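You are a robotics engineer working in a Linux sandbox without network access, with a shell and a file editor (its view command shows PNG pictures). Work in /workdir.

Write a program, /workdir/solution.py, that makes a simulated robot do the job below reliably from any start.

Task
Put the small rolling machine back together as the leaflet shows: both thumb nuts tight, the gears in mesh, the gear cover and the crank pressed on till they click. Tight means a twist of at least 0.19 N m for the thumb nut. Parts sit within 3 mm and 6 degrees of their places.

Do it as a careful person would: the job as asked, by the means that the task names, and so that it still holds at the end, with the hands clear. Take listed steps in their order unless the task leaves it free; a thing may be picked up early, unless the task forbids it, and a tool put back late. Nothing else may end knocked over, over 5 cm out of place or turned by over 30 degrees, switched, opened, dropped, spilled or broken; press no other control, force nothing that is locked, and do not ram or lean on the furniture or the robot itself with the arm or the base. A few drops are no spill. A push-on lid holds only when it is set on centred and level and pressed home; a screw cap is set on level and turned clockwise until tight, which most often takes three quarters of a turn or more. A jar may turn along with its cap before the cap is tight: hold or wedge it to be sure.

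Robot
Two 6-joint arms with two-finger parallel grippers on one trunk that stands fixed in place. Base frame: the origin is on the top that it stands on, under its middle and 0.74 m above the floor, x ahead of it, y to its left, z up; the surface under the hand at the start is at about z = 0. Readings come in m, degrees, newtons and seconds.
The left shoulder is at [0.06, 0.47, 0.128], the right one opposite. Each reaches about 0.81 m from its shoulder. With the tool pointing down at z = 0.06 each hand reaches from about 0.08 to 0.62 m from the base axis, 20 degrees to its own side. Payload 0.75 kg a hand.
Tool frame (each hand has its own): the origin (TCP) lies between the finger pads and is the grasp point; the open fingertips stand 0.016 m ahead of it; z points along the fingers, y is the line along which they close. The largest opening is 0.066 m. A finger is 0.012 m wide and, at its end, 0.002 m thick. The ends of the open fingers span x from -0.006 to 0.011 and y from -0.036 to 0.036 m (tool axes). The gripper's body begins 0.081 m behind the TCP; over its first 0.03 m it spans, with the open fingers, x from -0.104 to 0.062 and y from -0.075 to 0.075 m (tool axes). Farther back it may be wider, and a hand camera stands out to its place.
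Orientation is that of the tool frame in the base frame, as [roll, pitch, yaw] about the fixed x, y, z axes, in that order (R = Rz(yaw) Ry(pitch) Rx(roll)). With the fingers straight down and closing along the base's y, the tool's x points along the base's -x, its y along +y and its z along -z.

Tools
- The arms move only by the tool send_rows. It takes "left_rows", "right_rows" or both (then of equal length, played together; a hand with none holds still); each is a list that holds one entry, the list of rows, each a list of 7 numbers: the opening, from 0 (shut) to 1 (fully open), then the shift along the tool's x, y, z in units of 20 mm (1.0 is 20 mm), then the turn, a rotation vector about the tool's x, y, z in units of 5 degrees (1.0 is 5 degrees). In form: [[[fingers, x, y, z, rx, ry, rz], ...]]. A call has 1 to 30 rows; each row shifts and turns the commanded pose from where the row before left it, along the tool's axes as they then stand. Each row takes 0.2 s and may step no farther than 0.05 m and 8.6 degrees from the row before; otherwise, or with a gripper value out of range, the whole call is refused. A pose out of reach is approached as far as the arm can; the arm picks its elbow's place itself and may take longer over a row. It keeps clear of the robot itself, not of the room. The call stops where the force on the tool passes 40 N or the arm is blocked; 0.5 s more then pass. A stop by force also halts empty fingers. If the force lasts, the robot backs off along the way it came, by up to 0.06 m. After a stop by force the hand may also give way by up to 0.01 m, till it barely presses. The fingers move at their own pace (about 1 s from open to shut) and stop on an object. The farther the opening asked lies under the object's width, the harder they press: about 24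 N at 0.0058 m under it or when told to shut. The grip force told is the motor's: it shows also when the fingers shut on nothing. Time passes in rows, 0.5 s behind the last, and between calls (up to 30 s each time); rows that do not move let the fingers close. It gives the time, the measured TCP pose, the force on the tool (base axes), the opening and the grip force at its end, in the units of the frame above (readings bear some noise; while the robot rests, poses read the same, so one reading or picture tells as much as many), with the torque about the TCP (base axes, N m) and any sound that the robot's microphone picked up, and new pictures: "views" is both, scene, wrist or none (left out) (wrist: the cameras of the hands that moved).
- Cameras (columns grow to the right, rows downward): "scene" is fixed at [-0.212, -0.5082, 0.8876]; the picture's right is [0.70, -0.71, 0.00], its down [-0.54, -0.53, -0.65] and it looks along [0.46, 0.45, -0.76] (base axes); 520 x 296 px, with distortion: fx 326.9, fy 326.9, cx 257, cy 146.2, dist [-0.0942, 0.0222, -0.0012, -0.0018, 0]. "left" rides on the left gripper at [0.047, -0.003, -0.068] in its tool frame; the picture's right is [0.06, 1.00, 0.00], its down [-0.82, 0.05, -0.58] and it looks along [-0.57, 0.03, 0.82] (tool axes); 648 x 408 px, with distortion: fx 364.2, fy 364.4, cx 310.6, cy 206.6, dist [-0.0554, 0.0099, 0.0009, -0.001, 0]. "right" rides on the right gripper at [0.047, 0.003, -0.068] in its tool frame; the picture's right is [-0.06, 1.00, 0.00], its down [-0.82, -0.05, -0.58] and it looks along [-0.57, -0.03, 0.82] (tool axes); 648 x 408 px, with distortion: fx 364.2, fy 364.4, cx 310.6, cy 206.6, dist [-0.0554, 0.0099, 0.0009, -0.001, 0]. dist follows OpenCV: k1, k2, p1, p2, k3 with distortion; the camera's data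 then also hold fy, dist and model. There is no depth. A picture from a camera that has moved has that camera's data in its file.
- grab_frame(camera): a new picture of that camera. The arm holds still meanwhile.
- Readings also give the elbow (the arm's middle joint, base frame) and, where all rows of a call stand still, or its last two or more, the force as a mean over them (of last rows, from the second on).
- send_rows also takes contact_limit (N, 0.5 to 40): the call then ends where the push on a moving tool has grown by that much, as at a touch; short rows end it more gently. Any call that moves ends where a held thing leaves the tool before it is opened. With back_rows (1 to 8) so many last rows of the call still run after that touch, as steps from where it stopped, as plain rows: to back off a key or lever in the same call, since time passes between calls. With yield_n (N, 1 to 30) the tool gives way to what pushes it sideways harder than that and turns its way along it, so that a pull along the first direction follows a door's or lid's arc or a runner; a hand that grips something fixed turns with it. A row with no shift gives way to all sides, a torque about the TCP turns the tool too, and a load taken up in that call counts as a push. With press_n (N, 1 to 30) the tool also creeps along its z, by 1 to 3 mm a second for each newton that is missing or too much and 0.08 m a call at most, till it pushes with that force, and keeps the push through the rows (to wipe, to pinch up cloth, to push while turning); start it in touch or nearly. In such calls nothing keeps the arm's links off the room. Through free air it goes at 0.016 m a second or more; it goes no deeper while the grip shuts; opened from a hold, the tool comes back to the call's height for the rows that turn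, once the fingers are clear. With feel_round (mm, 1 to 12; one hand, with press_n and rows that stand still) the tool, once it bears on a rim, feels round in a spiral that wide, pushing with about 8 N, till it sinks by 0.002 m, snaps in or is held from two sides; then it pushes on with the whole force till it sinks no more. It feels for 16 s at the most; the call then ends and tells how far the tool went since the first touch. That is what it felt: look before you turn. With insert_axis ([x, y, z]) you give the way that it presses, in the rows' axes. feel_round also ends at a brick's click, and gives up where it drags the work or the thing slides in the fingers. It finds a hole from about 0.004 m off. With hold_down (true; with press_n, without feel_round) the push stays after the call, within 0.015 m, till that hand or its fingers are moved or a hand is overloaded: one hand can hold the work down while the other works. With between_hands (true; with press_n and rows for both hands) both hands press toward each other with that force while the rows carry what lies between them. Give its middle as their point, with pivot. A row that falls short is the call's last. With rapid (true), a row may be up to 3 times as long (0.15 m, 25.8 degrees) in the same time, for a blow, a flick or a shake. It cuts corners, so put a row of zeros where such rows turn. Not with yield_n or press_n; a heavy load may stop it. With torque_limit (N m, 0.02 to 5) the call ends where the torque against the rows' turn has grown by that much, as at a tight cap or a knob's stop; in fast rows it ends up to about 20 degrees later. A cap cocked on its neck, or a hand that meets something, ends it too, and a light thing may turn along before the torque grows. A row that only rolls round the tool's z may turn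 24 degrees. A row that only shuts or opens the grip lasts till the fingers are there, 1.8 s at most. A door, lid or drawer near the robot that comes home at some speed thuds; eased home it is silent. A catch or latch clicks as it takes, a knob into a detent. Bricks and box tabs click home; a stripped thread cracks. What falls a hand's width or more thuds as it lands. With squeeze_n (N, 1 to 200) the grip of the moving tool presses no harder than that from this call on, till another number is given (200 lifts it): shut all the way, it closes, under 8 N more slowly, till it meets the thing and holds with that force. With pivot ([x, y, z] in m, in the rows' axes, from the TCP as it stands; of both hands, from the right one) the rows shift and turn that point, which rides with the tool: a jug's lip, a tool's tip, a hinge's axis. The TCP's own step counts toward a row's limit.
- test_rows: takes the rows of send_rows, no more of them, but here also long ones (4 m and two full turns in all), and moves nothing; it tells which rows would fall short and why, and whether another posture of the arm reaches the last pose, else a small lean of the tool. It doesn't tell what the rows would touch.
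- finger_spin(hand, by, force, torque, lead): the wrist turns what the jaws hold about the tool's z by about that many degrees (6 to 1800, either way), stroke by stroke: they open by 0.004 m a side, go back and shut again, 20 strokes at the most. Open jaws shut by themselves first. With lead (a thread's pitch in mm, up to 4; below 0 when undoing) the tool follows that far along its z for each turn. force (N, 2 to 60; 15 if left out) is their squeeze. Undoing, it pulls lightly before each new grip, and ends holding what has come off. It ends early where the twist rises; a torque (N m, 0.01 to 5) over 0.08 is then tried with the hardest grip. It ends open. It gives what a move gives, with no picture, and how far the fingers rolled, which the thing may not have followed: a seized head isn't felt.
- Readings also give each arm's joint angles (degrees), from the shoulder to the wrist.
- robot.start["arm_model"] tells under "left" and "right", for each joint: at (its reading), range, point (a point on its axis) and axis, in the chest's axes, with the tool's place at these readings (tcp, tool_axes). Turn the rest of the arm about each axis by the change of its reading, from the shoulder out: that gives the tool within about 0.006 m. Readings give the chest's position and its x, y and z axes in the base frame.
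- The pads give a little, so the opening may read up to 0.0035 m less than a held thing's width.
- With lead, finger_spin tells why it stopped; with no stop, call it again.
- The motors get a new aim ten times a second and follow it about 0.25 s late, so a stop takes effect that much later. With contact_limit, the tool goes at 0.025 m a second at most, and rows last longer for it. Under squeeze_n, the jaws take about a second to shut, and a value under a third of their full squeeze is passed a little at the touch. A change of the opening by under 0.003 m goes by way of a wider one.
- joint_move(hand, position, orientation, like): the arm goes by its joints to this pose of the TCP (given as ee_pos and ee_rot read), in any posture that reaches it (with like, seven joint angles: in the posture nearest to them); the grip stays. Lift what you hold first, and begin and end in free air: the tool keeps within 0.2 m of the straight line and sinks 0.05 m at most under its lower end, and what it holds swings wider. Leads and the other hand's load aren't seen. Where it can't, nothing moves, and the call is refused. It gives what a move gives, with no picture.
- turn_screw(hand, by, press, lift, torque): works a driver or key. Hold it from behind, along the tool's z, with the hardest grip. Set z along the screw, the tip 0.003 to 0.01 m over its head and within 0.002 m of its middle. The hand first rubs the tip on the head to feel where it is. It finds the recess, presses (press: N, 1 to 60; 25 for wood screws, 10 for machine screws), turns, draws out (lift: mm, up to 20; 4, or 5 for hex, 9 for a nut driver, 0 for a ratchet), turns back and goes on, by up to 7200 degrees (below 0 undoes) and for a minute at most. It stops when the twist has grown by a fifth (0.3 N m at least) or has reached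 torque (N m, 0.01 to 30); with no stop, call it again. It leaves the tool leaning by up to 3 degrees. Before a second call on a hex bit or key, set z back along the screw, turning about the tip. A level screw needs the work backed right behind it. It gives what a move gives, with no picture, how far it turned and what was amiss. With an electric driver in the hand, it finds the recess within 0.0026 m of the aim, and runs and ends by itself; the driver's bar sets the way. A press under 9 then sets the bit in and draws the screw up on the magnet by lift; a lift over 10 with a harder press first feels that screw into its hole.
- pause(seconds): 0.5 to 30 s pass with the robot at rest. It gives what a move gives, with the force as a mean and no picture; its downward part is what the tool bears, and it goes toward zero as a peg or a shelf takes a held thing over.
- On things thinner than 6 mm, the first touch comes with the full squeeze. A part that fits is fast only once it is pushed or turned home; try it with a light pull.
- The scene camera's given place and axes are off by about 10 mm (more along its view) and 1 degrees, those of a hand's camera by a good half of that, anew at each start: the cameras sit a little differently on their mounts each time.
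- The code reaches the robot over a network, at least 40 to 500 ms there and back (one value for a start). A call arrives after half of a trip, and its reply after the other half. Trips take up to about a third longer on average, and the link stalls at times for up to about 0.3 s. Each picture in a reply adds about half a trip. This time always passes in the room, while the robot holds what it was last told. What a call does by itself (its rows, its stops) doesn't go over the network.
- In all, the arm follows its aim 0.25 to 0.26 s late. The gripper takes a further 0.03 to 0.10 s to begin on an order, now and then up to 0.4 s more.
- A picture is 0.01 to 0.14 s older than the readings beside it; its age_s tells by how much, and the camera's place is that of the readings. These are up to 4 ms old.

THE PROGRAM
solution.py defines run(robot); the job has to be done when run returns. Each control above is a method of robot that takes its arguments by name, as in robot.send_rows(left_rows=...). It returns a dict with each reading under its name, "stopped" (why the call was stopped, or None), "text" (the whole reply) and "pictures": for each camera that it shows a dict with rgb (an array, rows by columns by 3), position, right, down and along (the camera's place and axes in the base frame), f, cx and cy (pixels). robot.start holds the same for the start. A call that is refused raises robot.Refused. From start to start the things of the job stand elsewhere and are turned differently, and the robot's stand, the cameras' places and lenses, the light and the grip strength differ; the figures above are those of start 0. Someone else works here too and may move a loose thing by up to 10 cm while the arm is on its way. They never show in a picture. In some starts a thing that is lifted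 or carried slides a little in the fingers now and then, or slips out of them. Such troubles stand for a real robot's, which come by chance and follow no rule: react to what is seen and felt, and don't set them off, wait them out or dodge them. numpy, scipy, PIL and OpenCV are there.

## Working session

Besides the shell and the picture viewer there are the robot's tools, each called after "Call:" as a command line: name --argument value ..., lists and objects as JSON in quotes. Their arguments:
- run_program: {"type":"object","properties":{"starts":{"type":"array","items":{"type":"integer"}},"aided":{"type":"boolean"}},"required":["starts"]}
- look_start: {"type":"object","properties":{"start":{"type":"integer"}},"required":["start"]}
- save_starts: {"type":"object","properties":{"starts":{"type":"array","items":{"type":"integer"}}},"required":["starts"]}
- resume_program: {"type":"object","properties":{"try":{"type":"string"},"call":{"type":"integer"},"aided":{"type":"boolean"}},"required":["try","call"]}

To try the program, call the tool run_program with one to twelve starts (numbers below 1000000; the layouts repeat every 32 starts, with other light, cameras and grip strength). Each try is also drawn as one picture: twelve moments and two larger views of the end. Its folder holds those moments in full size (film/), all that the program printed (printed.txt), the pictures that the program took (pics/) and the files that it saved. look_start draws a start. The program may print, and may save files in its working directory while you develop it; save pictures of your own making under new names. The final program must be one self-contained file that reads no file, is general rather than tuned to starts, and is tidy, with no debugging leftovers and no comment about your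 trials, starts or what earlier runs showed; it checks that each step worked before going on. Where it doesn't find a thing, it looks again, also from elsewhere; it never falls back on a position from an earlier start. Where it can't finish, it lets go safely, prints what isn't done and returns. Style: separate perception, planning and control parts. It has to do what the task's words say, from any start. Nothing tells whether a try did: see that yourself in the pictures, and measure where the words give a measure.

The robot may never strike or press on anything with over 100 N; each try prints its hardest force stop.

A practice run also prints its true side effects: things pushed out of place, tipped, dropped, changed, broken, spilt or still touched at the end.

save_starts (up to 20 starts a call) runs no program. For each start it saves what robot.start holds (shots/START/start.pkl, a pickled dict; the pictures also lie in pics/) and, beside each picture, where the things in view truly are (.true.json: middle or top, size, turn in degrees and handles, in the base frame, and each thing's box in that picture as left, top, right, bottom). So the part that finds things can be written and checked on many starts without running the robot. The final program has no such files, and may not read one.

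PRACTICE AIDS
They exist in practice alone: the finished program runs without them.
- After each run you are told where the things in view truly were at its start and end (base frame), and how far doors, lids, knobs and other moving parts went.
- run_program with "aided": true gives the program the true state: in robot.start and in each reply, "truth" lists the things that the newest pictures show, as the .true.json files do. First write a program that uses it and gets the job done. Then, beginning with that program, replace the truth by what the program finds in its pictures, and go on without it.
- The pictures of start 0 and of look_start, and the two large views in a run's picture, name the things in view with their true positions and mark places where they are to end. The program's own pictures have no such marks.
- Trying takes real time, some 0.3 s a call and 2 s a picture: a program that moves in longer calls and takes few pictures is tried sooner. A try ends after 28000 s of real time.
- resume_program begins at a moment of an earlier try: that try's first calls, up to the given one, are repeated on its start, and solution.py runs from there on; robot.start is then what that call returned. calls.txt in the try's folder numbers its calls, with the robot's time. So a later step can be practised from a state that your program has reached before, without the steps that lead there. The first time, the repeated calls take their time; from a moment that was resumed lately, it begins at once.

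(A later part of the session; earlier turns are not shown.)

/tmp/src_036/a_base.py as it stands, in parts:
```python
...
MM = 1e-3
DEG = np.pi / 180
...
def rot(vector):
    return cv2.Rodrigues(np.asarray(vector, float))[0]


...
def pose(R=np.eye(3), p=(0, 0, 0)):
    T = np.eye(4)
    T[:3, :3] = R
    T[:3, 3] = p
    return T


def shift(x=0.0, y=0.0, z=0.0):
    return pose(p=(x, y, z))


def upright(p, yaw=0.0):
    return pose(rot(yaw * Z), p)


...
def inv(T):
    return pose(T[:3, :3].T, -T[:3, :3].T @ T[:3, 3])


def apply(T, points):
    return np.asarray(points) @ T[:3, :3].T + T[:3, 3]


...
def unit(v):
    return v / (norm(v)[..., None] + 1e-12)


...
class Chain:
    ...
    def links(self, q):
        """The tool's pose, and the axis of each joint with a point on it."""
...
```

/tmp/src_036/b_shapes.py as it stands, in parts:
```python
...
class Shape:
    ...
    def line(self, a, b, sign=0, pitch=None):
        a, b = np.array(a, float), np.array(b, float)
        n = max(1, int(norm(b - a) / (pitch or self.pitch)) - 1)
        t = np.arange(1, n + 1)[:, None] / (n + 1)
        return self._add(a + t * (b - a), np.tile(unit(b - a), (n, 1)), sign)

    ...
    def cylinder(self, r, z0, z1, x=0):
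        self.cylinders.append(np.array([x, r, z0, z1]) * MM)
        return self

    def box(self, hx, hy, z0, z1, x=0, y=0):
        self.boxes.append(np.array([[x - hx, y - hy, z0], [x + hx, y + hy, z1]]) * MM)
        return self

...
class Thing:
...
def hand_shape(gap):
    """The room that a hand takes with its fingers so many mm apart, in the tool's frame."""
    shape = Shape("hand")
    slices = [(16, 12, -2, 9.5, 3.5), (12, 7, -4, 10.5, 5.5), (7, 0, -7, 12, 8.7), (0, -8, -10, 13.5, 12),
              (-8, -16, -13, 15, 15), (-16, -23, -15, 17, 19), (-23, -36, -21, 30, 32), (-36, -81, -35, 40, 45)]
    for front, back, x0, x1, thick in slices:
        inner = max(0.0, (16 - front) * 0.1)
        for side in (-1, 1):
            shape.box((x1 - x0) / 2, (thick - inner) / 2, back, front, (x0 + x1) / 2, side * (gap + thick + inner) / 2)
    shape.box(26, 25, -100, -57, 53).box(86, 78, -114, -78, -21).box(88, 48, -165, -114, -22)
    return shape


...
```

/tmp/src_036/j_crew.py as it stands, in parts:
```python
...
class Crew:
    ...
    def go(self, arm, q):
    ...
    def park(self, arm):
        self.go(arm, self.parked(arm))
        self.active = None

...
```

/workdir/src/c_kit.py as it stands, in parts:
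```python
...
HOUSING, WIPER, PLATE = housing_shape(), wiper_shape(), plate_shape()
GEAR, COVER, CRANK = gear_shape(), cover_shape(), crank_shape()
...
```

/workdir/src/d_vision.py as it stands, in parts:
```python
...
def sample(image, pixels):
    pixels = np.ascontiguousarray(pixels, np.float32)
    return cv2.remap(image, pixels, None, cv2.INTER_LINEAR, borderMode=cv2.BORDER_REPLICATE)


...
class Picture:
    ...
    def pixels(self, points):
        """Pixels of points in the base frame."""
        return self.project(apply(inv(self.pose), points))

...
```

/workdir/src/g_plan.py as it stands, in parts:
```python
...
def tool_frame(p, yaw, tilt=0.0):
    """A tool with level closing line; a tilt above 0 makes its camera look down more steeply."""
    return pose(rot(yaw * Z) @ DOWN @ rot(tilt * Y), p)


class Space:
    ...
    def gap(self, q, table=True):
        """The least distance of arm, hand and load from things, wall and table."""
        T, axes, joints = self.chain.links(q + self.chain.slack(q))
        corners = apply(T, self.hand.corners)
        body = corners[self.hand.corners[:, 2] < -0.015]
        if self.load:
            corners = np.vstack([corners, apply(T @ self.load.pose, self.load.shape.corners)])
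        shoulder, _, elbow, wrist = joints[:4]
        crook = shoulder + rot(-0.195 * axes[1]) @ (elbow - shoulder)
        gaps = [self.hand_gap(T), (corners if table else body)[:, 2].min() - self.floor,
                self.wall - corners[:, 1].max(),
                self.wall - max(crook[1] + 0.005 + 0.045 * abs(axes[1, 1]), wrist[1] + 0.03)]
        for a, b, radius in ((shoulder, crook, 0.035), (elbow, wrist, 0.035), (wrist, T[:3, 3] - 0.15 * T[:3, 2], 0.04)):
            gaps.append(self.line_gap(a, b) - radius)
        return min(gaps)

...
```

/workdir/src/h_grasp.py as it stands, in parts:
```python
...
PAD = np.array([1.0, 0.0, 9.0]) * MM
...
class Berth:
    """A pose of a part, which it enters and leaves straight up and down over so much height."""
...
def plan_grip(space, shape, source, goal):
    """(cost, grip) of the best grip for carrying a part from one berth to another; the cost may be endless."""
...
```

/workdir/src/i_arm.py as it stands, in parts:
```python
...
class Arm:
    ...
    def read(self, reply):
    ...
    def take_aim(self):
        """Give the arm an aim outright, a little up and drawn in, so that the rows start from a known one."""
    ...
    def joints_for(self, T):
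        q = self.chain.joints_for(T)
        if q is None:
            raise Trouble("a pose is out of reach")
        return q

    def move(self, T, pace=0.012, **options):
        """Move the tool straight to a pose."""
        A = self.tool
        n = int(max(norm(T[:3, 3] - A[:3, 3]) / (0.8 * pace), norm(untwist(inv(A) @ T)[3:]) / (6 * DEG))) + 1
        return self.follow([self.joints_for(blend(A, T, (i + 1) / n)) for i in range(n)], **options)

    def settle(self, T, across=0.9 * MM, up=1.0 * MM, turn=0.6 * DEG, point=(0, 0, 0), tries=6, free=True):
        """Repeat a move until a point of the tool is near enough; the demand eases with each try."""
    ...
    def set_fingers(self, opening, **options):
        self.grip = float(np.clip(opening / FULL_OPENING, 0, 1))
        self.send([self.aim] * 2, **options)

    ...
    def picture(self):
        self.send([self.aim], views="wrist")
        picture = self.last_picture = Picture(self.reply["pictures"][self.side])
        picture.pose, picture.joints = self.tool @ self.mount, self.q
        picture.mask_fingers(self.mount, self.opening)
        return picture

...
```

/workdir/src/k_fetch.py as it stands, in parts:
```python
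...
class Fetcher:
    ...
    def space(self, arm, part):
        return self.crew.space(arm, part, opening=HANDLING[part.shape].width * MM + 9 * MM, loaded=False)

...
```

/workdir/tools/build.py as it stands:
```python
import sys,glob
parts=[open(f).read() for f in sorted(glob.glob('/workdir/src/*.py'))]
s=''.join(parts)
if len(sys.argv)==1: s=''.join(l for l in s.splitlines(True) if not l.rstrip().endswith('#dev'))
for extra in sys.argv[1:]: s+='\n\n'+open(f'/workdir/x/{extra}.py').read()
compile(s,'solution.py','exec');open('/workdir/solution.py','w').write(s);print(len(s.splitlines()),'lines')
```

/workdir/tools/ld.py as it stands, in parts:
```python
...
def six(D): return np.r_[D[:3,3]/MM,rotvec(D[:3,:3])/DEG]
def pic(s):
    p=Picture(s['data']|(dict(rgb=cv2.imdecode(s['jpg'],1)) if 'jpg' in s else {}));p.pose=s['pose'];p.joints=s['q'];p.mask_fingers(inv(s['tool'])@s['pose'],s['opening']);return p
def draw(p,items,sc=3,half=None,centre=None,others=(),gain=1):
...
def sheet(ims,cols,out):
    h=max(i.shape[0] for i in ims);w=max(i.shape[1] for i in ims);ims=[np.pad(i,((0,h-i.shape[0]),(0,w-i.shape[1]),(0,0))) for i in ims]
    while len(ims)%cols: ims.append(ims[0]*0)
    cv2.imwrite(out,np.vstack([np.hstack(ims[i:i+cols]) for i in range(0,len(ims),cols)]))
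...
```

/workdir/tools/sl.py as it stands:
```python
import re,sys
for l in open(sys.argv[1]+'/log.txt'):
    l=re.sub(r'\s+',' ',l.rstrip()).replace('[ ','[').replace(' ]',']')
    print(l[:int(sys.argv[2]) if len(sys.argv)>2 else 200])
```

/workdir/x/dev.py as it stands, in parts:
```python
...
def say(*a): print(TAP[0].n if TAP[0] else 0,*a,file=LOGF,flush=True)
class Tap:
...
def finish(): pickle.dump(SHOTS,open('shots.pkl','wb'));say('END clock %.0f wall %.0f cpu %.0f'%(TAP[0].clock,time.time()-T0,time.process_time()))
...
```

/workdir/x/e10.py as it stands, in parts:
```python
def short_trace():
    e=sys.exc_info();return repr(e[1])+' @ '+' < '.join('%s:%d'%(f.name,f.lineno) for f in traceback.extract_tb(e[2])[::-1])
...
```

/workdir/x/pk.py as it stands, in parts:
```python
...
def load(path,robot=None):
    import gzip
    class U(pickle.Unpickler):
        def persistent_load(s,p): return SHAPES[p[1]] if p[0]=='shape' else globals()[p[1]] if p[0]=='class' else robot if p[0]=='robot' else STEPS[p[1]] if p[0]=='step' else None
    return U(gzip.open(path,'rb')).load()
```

View /workdir/v/a.png

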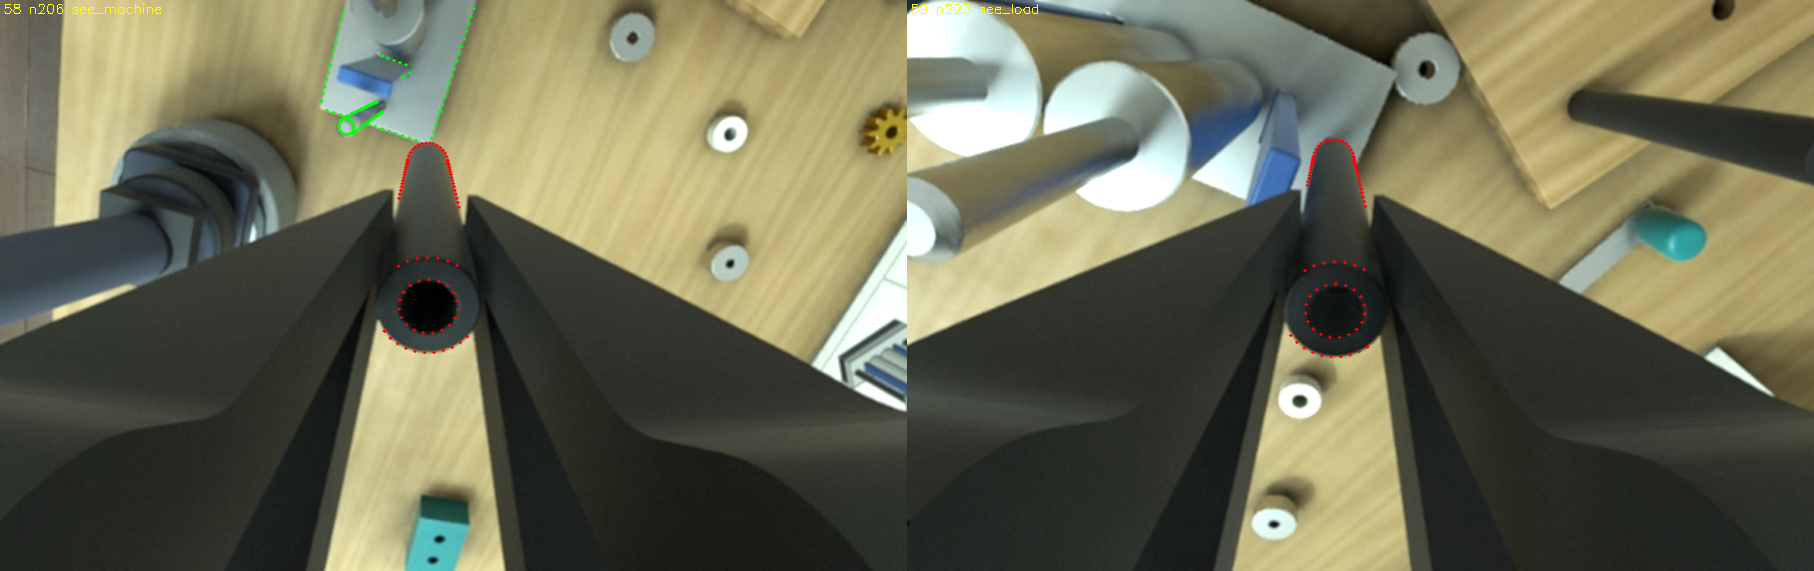

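```bash
cd /workdir; cat > /tmp/a.py <<'E'
exec(open('/workdir/tools/ld.py').read())
S=pickle.load(open('runs/037_start9/shots.pkl','rb'));ims=[]
for i in (49,54,58):
    s=S[i];p=pic(s);M=[f for f in s['fits'] if f[0].startswith('machine')]
    if not M: print(i,s['tag']);continue
    T=M[0][2];ims.append(draw(p,[(WIPER,T@shift(.032,0,.014)),(WIPER,T@shift(-.032,0,.014))],2,150))
    print(i,[(t['centre'],t['tilt']) for t in s['truth'] if 'wiper' in t['name']],[(t['centre']) for t in s['truth'] if 'housing' in t['name']])
sheet(ims,3,'v/a.png')
E
python /tmp/a.py; grep -h "CHECK blue" runs/03[67]*/log.txt
```

```text
49 [([0.227, 0.363, 0.066], 0), ([0.087, 0.108, 0.074], 4)] [[0.088, 0.144, 0.078]]
54 [([0.088, 0.176, 0.074], 0), ([0.087, 0.108, 0.074], 4)] [[0.088, 0.144, 0.078]]
58 [([0.088, 0.176, 0.074], 0), ([0.087, 0.108, 0.074], 4)] [[0.088, 0.144, 0.078]]
156 CHECK blue wiper 0.95 [ 0.07  0.17 -0.53 -0.18  0.18  0.15] turn 0.1
184 CHECK blue wiper 0.98 [ 0.4   0.11 -1.8  -0.27  0.39 -0.3 ] turn -0.2
146 CHECK blue wiper 0.94 [-0.44  0.11 -1.23 -0.38 -0.2  -0.81] turn 179.2
282 CHECK blue wiper 0.79 [ 0.08 -3.1   7.47 -0.16 -1.94  0.17] turn -179.7
337 CHECK blue wiper 0.93 [-0.91 -0.22 -4.57  0.26 -1.36  2.78] turn -177.4
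153 CHECK blue wiper 0.98 [ 0.15  0.1  -0.45 -0.03  0.25 -0.23] turn -0.2
184 CHECK blue wiper 0.63 [ 0.09  0.08 -0.33  0.03 -0.16 -1.96] turn 178.1
149 CHECK blue wiper 0.59 [ 0.12  0.12 -0.15  0.19 -0.32  0.12] turn -179.9
145 CHECK blue wiper 0.72 [ 0.25  0.11 -0.23 -0.42  0.08 -2.16] turn 177.8
170 CHECK blue wiper 0.93 [ 0.26 -0.19  1.59  0.51 -0.56  1.2 ] turn -178.9
140 CHECK blue wiper 0.56 [-0.1  -0.28  1.83 -0.98 -0.84  3.09] turn -176.9
166 CHECK blue wiper 0.94 [ 0.08 -0.07  0.78  0.36 -0.19  0.76] turn 0.7
146 CHECK blue wiper 0.57 [ 0.17 -0.19 -0.05 -0.05  1.82 -2.75] turn 177.1
172 CHECK blue wiper 0.66 [0.17 0.15 0.   0.1  1.81 2.43] turn 2.6
159 CHECK blue wiper 0.73 [-0.06 -0.04  1.54  0.07 -0.05  1.61] turn -178.3
187 CHECK blue wiper 0.63 [-0.07  0.07 -0.54  0.42 -0.16 -2.12] turn 178.2
164 CHECK blue wiper 0.96 [-0.05 -0.55  0.63 -0.54 -3.29  0.45] turn -179.7
193 CHECK blue wiper 0.95 [ 0.4   0.11  0.77 -0.19  0.06  1.21] turn -178.9
```

View /workdir/v/a.png

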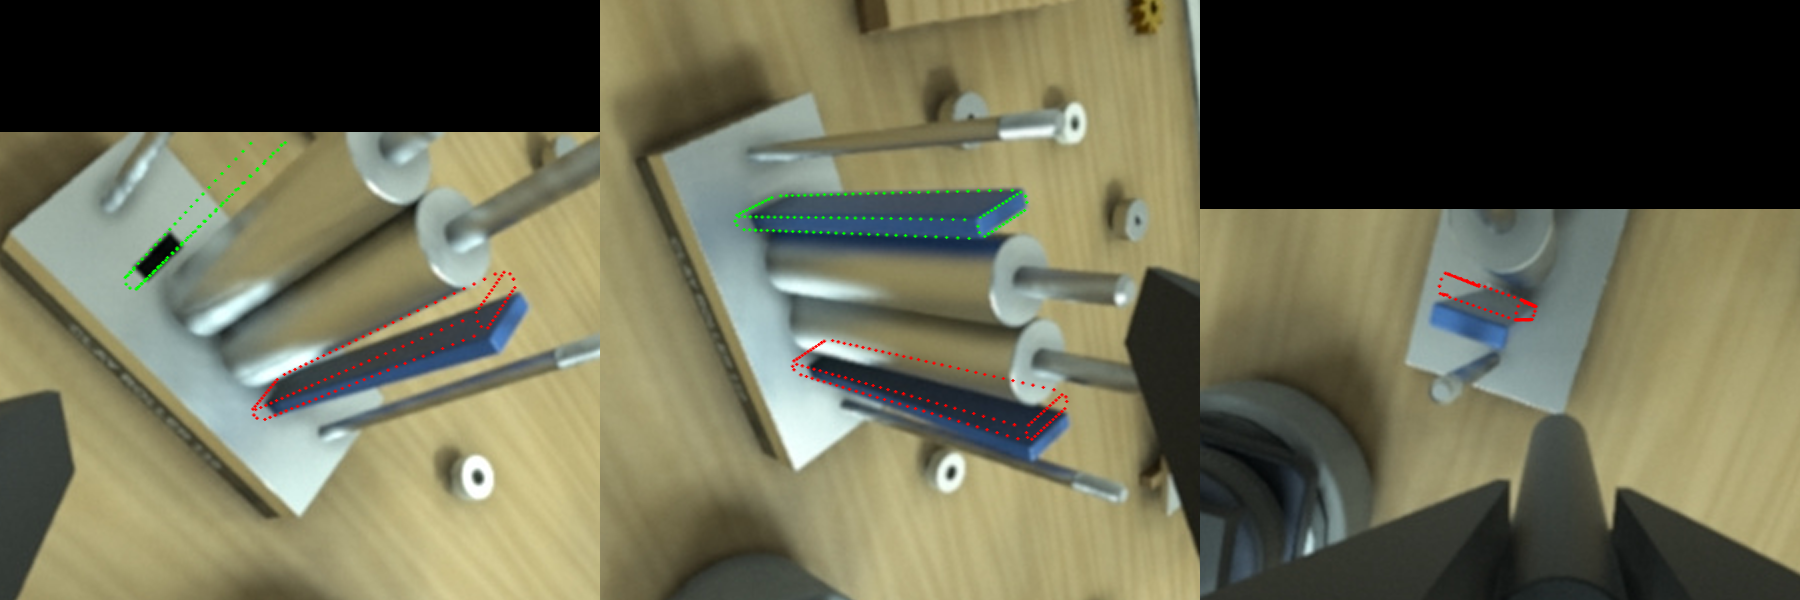

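```bash
cd /workdir; cat > x/e12.py <<'E'
def run(robot):
    import glob
    f=sorted(glob.glob('/workdir/runs/037_start5/state_*.gz'),key=lambda s:int(s.split('_')[-1][:-3]))[0]
    job,n,truth=load(f,Tap(robot));crew=job.crew;L,R=crew.arms
    for a in (R,L): a.read(robot.start);a.take_aim();a.grip=1
    crew.active=None;crew.park(R);crew.park(L)
    try:
        part=Thing(GEAR,upright((.4289,-.092,0),.35));L.set_fingers(.0405)
        goal=Berth(crew.bench.machine.pose@shift(-.013,0,.15),.025)
        c,grip=plan_grip(job.fetcher.space(L,part),GEAR,Berth(part.pose),goal);say(c,np.arcsin(grip[2,0])/DEG)
        T=part.pose@grip;crew.go(L,L.joints_for(shift(z=.025)@T));VERB[0]=1;say('target',T[:3,3]/MM,L.joints_for(T)/DEG)
        L.move(shift(z=6*MM)@T);L.settle(shift(z=6*MM)@T,2*MM,2*MM,DEG,PAD,2);L.move(T);L.settle(T,1.1*MM,.9*MM,.8*DEG,PAD,10);VERB[0]=0
        L.move(shift(z=.05)@T);crew.park(L)
        R.set_fingers(.03)
        for k,yaw in enumerate((0,45,90,135,180,-90)):
            TR=tool_frame((.27,-.06,.27),np.pi+yaw*DEG) 
            if R.chain.joints_for(TR) is None: say('no',yaw);continue
            crew.go(R,R.joints_for(TR));crew.active=None
            if k==0:
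                eye=np.array([.27,.30,.40]);z=unit(np.array([.27,-.06,.37])-eye);x=unit(np.cross(Z,z));C=pose(np.c_[x,np.cross(z,x),z]@rot(-14*DEG*X),eye)
                q=L.chain.joints_for(C@inv(L.mount))
                if q is None:
                    C=pose(np.c_[-x,np.cross(z,-x),z]@rot(-14*DEG*X),eye);q=L.joints_for(C@inv(L.mount))
                L.set_fingers(.066);crew.go(L,q);crew.active=None
            p=L.picture();p.shot['other']=R.tool
    except Exception: say(short_trace())
    finish()
E
python tools/build.py pk dev e12
```

```text
2380 lines
```

Call:
run_program --starts '[5]' --aided true

```text
start 5: the program ran to its end; ended at 64 s after 28 calls; force stops 0; side effects: none; picture: runs/038_start5/film.png
truly, at the start (base frame, m): end housing middle [0.185, 0.114, 0.078], turned -74.0 degrees; long roller middle [0.309, 0.5, 0.093], turned -90.0 degrees; short roller middle [0.309, 0.44, 0.085], turned -90.0 degrees; side plate middle [0.31, 0.008, 0.015], turned -89.0 degrees; blue wiper middle [0.239, 0.503, 0.066], turned -90.0 degrees; spacer tube middle [0.309, 0.38, 0.075], turned -90.0 degrees; nylon bush middle [0.106, 0.117, 0.007], turned 108.0 degrees; brass gear middle [0.384, 0.02, 0.005], turned 84.0 degrees; blue wiper middle [0.239, 0.441, 0.066], turned -90.0 degrees; spacer tube middle [0.239, 0.38, 0.075], turned -90.0 degrees; nylon bush middle [0.292, 0.187, 0.007], turned -14.0 degrees; brass gear middle [0.2, 0.272, 0.005], turned 134.0 degrees; thumb nut middle [0.008, 0.184, 0.009], turned -47.0 degrees; thumb nut middle [0.292, 0.278, 0.009], turned -39.0 degrees; gear cover middle [0.162, -0.198, 0.013], turned 5.0 degrees; crank middle [0.348, 0.166, 0.018], turned 97.0 degrees
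truly, at the end (base frame, m): end housing middle [0.185, 0.114, 0.078], turned -74.0 degrees; long roller middle [0.309, 0.5, 0.093], turned -90.0 degrees; short roller middle [0.309, 0.44, 0.085], turned -90.0 degrees; side plate middle [0.31, 0.008, 0.015], turned -89.0 degrees; blue wiper middle [0.239, 0.503, 0.066], turned -90.0 degrees; spacer tube middle [0.309, 0.38, 0.075], turned -90.0 degrees; nylon bush middle [0.106, 0.117, 0.007], turned 108.0 degrees; brass gear middle [0.384, 0.02, 0.005], turned 84.0 degrees; blue wiper middle [0.239, 0.441, 0.066], turned -90.0 degrees; spacer tube middle [0.239, 0.38, 0.075], turned -90.0 degrees; nylon bush middle [0.292, 0.187, 0.007], turned -14.0 degrees; brass gear middle [0.2, 0.272, 0.005], turned 134.0 degrees; thumb nut middle [0.008, 0.184, 0.009], turned -47.0 degrees; thumb nut middle [0.292, 0.278, 0.009], turned -39.0 degrees; gear cover middle [0.162, -0.198, 0.013], turned 5.0 degrees; crank middle [0.348, 0.166, 0.018], turned 97.0 degrees
```

```bash
cd /workdir; python tools/sl.py runs/038_start5 220
```

```text
5 4.741974601156948 -36.0
6 target [424.59 -90.77 20.83] [65.14 60.09 38.87 -32.9 60.49 57.67]
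7 l 4 daim [0.83 1.02 2.72 -1.22 -2.45 2.4] dq [0.31 1.15 1.39 -1. -1.93 1.84] lead [0.3 -0.7 0.05 -0.18 -0.32 0.36] p [424.64 -92.46 29.81] F [0.8 0. 0.6]
8 l 2 daim [-0.39 -0.5 0.3 0.15 -0.07 -0.31] dq [0.01 -0.06 0.53 -0.01 -0.22 0.06] lead [-0.1 -1.14 -0.18 -0.02 -0.17 -0.02] p [423.93 -91.65 27.3] F [0.1 0. 0.1]
9 l 2 daim [-0. 0.83 0.47 -0.4 -0.65 0.81] dq [-0.01 0.09 0.92 -0.08 -0.99 0.34] lead [-0.08 -0.4 -0.63 -0.34 0.17 0.45] p [423.34 -91.61 21.42] F [0.1 -0.5 0.3]
10 l 2 daim [0. 0.16 -1.06 -0.09 0.45 -0.27] dq [0.02 0.36 -0.57 -0.06 0.55 0.02] lead [-0.1 -0.61 -1.12 -0.36 0.08 0.17] p [423.63 -91.13 20.48] F [-2.4 4.2 0.2]
28 END clock 64 wall 33 cpu 1
```

```bash
cd /workdir; cat > /tmp/a.py <<'E'
exec(open('/workdir/tools/ld.py').read())
job,n,truth=load(sorted(glob.glob('runs/037_start5/state_8*.gz'))[-1]);L=job.crew.left;b=job.bench
part=[p for p in b.parts if p.shape is GEAR][0];goal=Berth(b.machine.pose@shift(-.013,0,.15),.025);sp=job.fetcher.space(L,part)
c,grip=plan_grip(sp,GEAR,Berth(part.pose),goal);q=L.joints_for(part.pose@grip);print(c,q/DEG,sp.gap(q,False),L.chain.links(q)[2][2:4],six(part.pose))
S=pickle.load(open('runs/038_start5/shots.pkl','rb'));ims=[]
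def boxes(im,p,T,shape,sc):
    for lo,hi in shape.boxes:
        c=np.array(list(itertools.product(*zip(lo,hi))));u=((p.pixels(apply(T,c))+.5)*sc).astype(int)
        for i,j in itertools.combinations(range(8),2):
            if bin(i^j).count('1')==1: cv2.line(im,tuple(u[i]),tuple(u[j]),(0,255,255),1)
for s in S:
    p=pic(s);im=draw(p,[],1.6,gain=1.5);boxes(im,p,s['other'],hand_shape(30),1.6);ims.append(im[:520,200:850])
sheet(ims,3,'v/a.png')
E
python /tmp/a.py
```

```text
1.1822648796939519 [  58.93   44.77   62.2   -14.19   70.46 -107.68] 0.01717260689482097 [[0.19 0.25 0.3 ]
 [0.34 0.01 0.21]] [386.82  19.95   0.     0.     0.    11.81]
```

View /workdir/v/a.png

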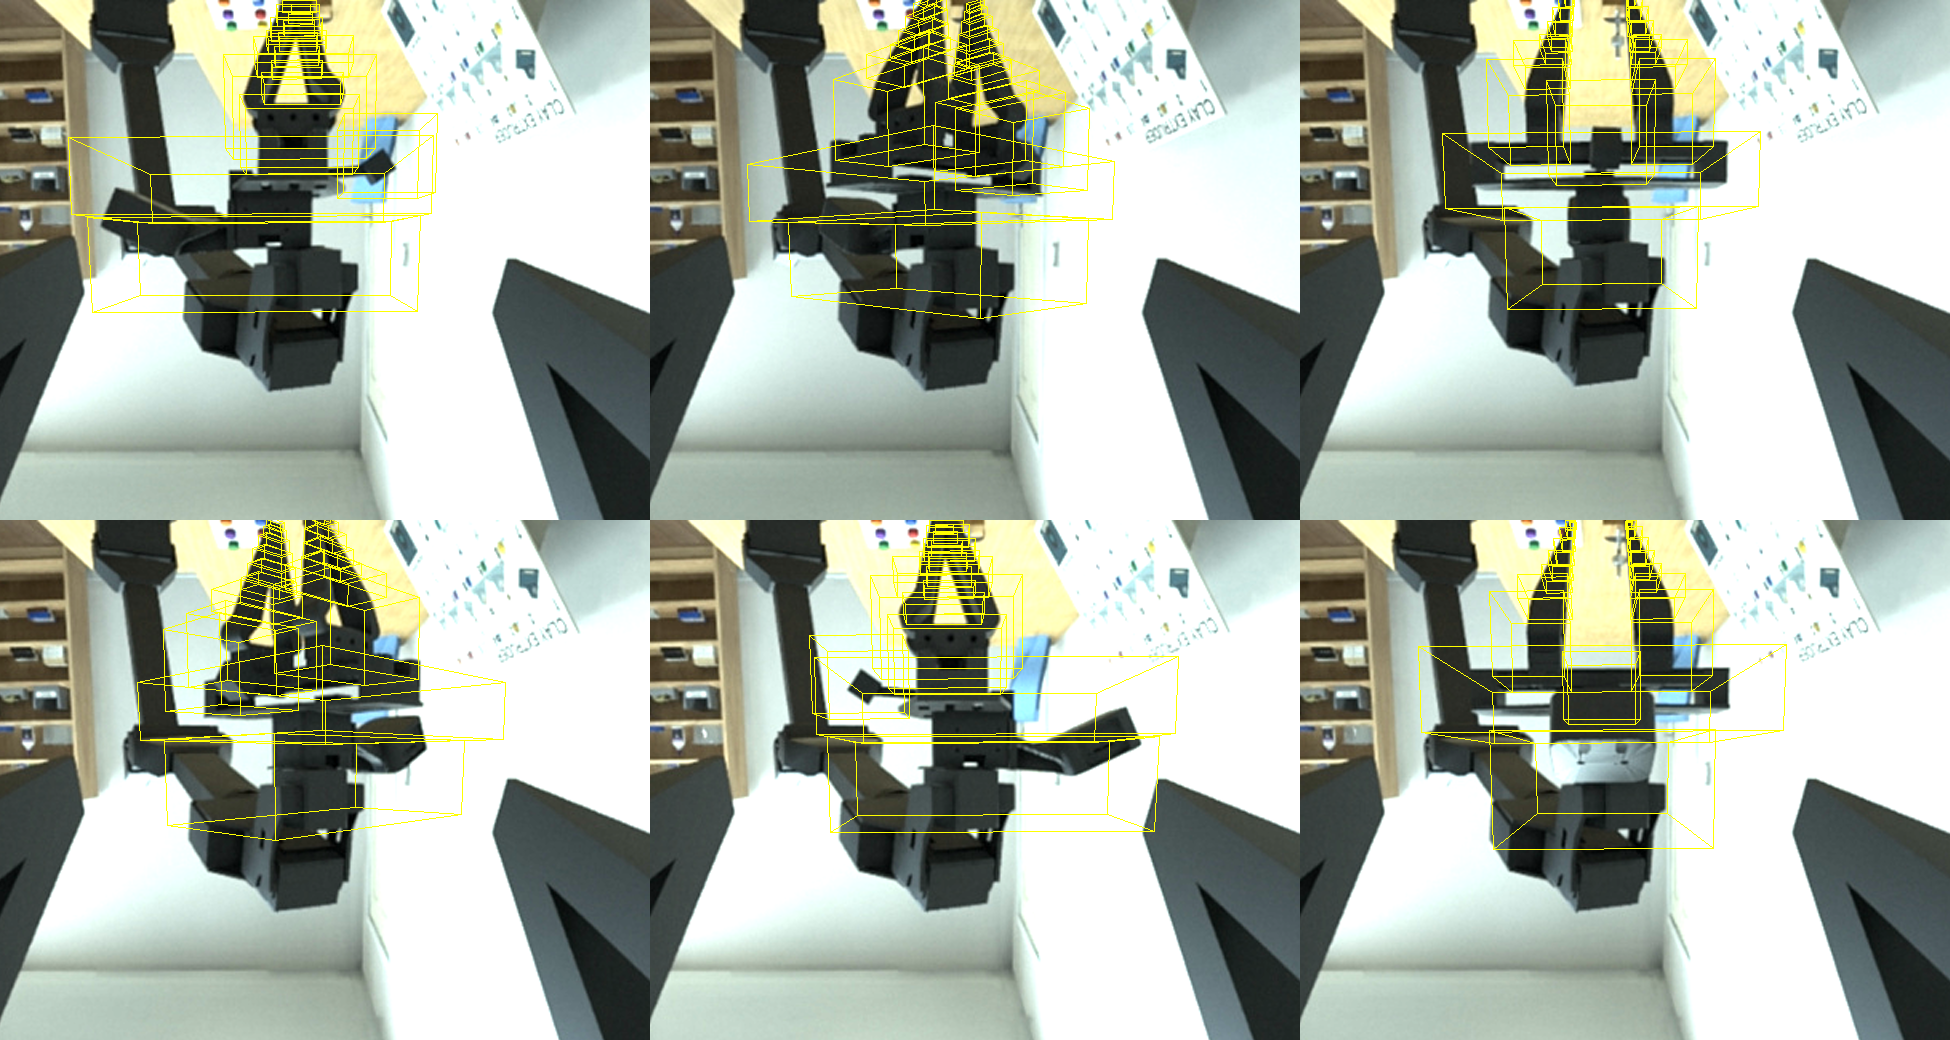

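```bash
cd /workdir; cat > /tmp/a.py <<'E'
exec(open('/workdir/tools/ld.py').read())
S=pickle.load(open('runs/038_start5/shots.pkl','rb'));ims=[];sc=3.6
def rect(i,ax,off=0):
    s=S[i];p=pic(s);u,z=np.meshgrid(np.arange(-120,90,1/sc),np.arange(-230,25,1/sc));P=np.zeros(u.shape+(3,));P[...,ax]=u;P[...,1-ax]=off;P[...,2]=z
    im=sample(np.ascontiguousarray(np.clip(p.rgb[:,:,::-1]*1.8,0,255).astype(np.uint8)),p.pixels(apply(s['other'],P*MM)))
    for g in range(-120,90,20): x=int((g+120)*sc);cv2.line(im,(x,0),(x,2000),(0,200,255),1);cv2.putText(im,str(g),(x+2,12),0,.4,(0,0,255),1)
    for g in range(-220,25,20): y=int((g+230)*sc);cv2.line(im,(0,y),(2000,y),(0,200,255),1);cv2.putText(im,str(g),(2,y-2),0,.4,(0,0,255),1)
    print(apply(inv(s['other']),p.pose[:3,3])/MM);return im
sheet([rect(4,0),rect(2,1)],2,'v/a.png');sheet([rect(0,0),rect(5,1,-70)],2,'v/b.png')
E
python /tmp/a.py
```

```text
[   2.53  360.59 -126.09]
[ 359.64   -0.44 -131.18]
[   1.1  -359.83 -126.7 ]
[-361.24    0.82 -127.1 ]
```

View /workdir/v/a.png

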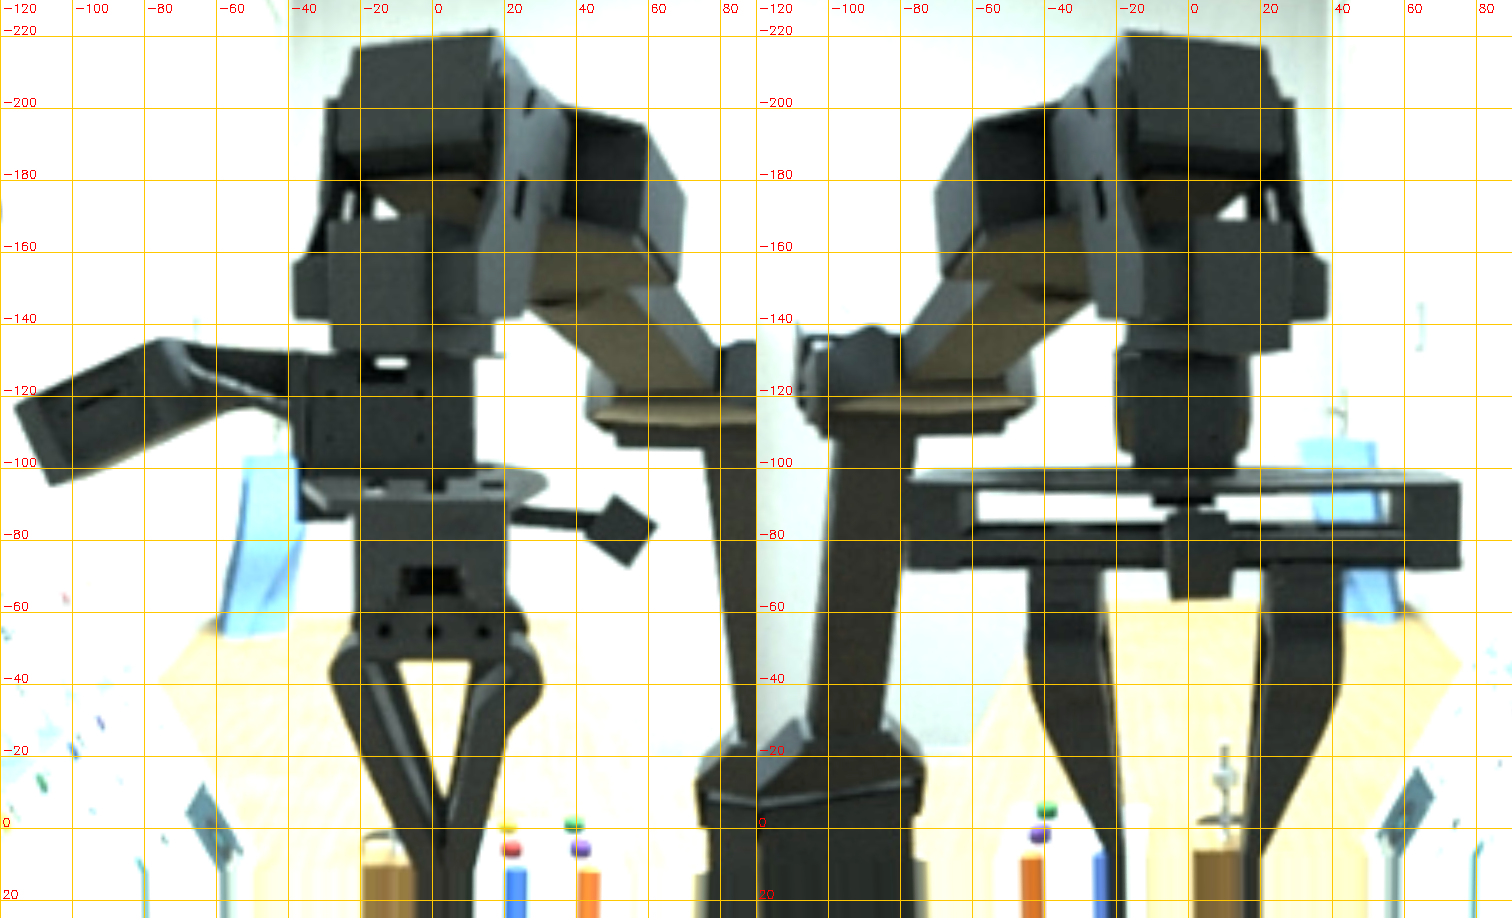

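```bash
cd /workdir; cat > /tmp/a.py <<'E'
exec(open('/workdir/tools/ld.py').read())
f=sorted(glob.glob('runs/037_start5/state_*.gz'),key=lambda s:int(s.split('_')[-1][:-3]))[-1];print(f)
job,n,truth=load(f);L=job.crew.left;b=job.bench
part=[p for p in b.parts if p.shape is GEAR][0];goal=Berth(b.machine.pose@shift(-.013,0,.15),.025);sp=job.fetcher.space(L,part)
c,grip=plan_grip(sp,GEAR,Berth(part.pose),goal);q=L.joints_for(part.pose@grip);print(c,q/DEG,sp.gap(q,False),L.chain.links(q)[2][2:4],six(part.pose),L.drift/DEG)
S=pickle.load(open('runs/037_start5/shots.pkl','rb'));print([(s['q']/DEG).round(1) for s in S[128:139:2]])
E
python /tmp/a.py;  python - <<'E'
def sub(f,a,b,n=1):
    s=open(f).read(); assert s.count(a)>=1,(f,a); open(f,'w').write(s.replace(a,b) if n==0 else s.replace(a,b,n))
f='/workdir/src/b_shapes.py'
sub(f,'''(7, 0, -7, 12, 8.7), (0, -8, -10, 13.5, 12),
              (-8, -16, -13, 15, 15), (-16, -23, -15, 17, 19), (-23, -36, -21, 30, 32), (-36, -81, -35, 40, 45)]''',
'''(7, 0, -7, 12, 8.5), (0, -8, -10, 14, 11.5),
              (-8, -16, -13, 16, 15), (-16, -24, -16, 18, 18.5), (-24, -34, -20, 22, 23), (-34, -76, -27, 30, 27)]''')
sub(f,'''    shape.box(26, 25, -100, -57, 53).box(86, 78, -114, -78, -21).box(88, 48, -165, -114, -22)
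    return shape
''','''    rail, camera, motor = (20, 77, -102, -73), (24, 14, -98, -64, 44), (62, 33, -138, -96, -46)
    return shape.box(*rail).box(34, 55, -102, -83, -4).box(*camera).box(*motor).cylinder(42, -225, -130)
''')
sub('/workdir/src/g_plan.py','''((shoulder, crook, 0.035), (elbow, wrist, 0.035), (wrist, T[:3, 3] - 0.15 * T[:3, 2], 0.04)):''','''((shoulder, crook, 0.035), (crook, elbow, 0.035), (elbow, wrist, 0.035)):''')
E
```

```text
runs/037_start5/state_812.gz
3.2238675961150554 [ 65.01  60.76  37.62 -32.57  60.81  57.44] 0.01343311903554159 [[ 0.18  0.21  0.22]
 [ 0.31 -0.06  0.18]] [430.58 -93.42  -0.36  -0.26   0.15  20.21] [-0.13 -1.09  2.5  -0.17 -0.81  1.  ]
[array([ 65.3,  61.2,  31.6, -31.4,  66. ,  54.8]), array([ 65.2,  59.8,  32.8, -31.3,  65. ,  54.8]), array([ 65.2,  59.4,  33.6, -31.5,  64.5,  55.5]), array([ 65.4,  60.6,  31.9, -31.9,  65.4,  55.2]), array([ 65.3,  60. ,  32.8, -31.5,  65.3,  55.2]), array([ 65.3,  60. ,  32.7, -31.5,  65.3,  55.5])]
```

```bash
cd /workdir; for d in runs/037_start{1,2,3,5,6,7,9}; do echo "== $d"; python tools/sl.py $d 200 | grep see_load | python -c "
import sys,re
for l in sys.stdin:
    v=[float(x) for x in re.findall(r'-?\d+\.\d*',l.split('[')[1])];s=float(re.findall(r'\d\.\d+',l)[0])
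    if max(abs(v[0]),abs(v[1]),abs(v[2]))>1.7 or s<.62: print('  ',l.strip().replace('trk ','').replace('see_load ',''))
"; grep -m1 pick $d/log.txt | sed 's/.*open//' ; done
```

```text
== runs/037_start1
   526 94 thumb nut 0.48 68 [-0. 0. 0.4 0. 0. 0.]
   633 108 brass gear 0.75 95 [-0.6 -1.4 -2.1 0.4 -0.2 0.2]
   667 114 brass gear 0.61 93 [0.3 0.2 0.3 0. -0. -0.2]
   735 124 crank 0.6 102 [-0.2 0. 0.1 -0. -0. 0.1]
 0.0242 27.2 [2.2 0.6 5.1]
== runs/037_start2
 0.0244 20.1 [ 1.5 -0.3  4. ]
== runs/037_start3
   637 118 brass gear 0.74 92 [-0.4 1.8 2. -0.5 -0.2 0.3]
   669 123 gear cover 0.55 102 [-0. 0. -0. -0. 0.1 0.]
 0.0241 32.6 [-0.2 -1.3  6.4]
== runs/037_start5
   659 122 brass gear 0.59 96 [-0.3 0.3 -1.1 -0. -0.6 0.2]
 0.024 23.3 [ 0.5 -1.   2.1]
== runs/037_start6
   79 32 long roller 0.92 133 [-0. -0.1 -3.4 -0.1 0.1 -0.]
   157 46 blue wiper 0.96 74 [-0.4 1. -2. 0.5 0.6 0.1]
 0.0241 33.3 [ 2.6 -0.8  0.6]
== runs/037_start7
   234 57 spacer tube 0.6 45 [0.6 0.3 0.4 0.1 -0.3 -0.]
 0.024 28.6 [-0.3 -1.2  5.4]
== runs/037_start9
 0.0241 32.8 [-1.3  0.4  0.6]
```

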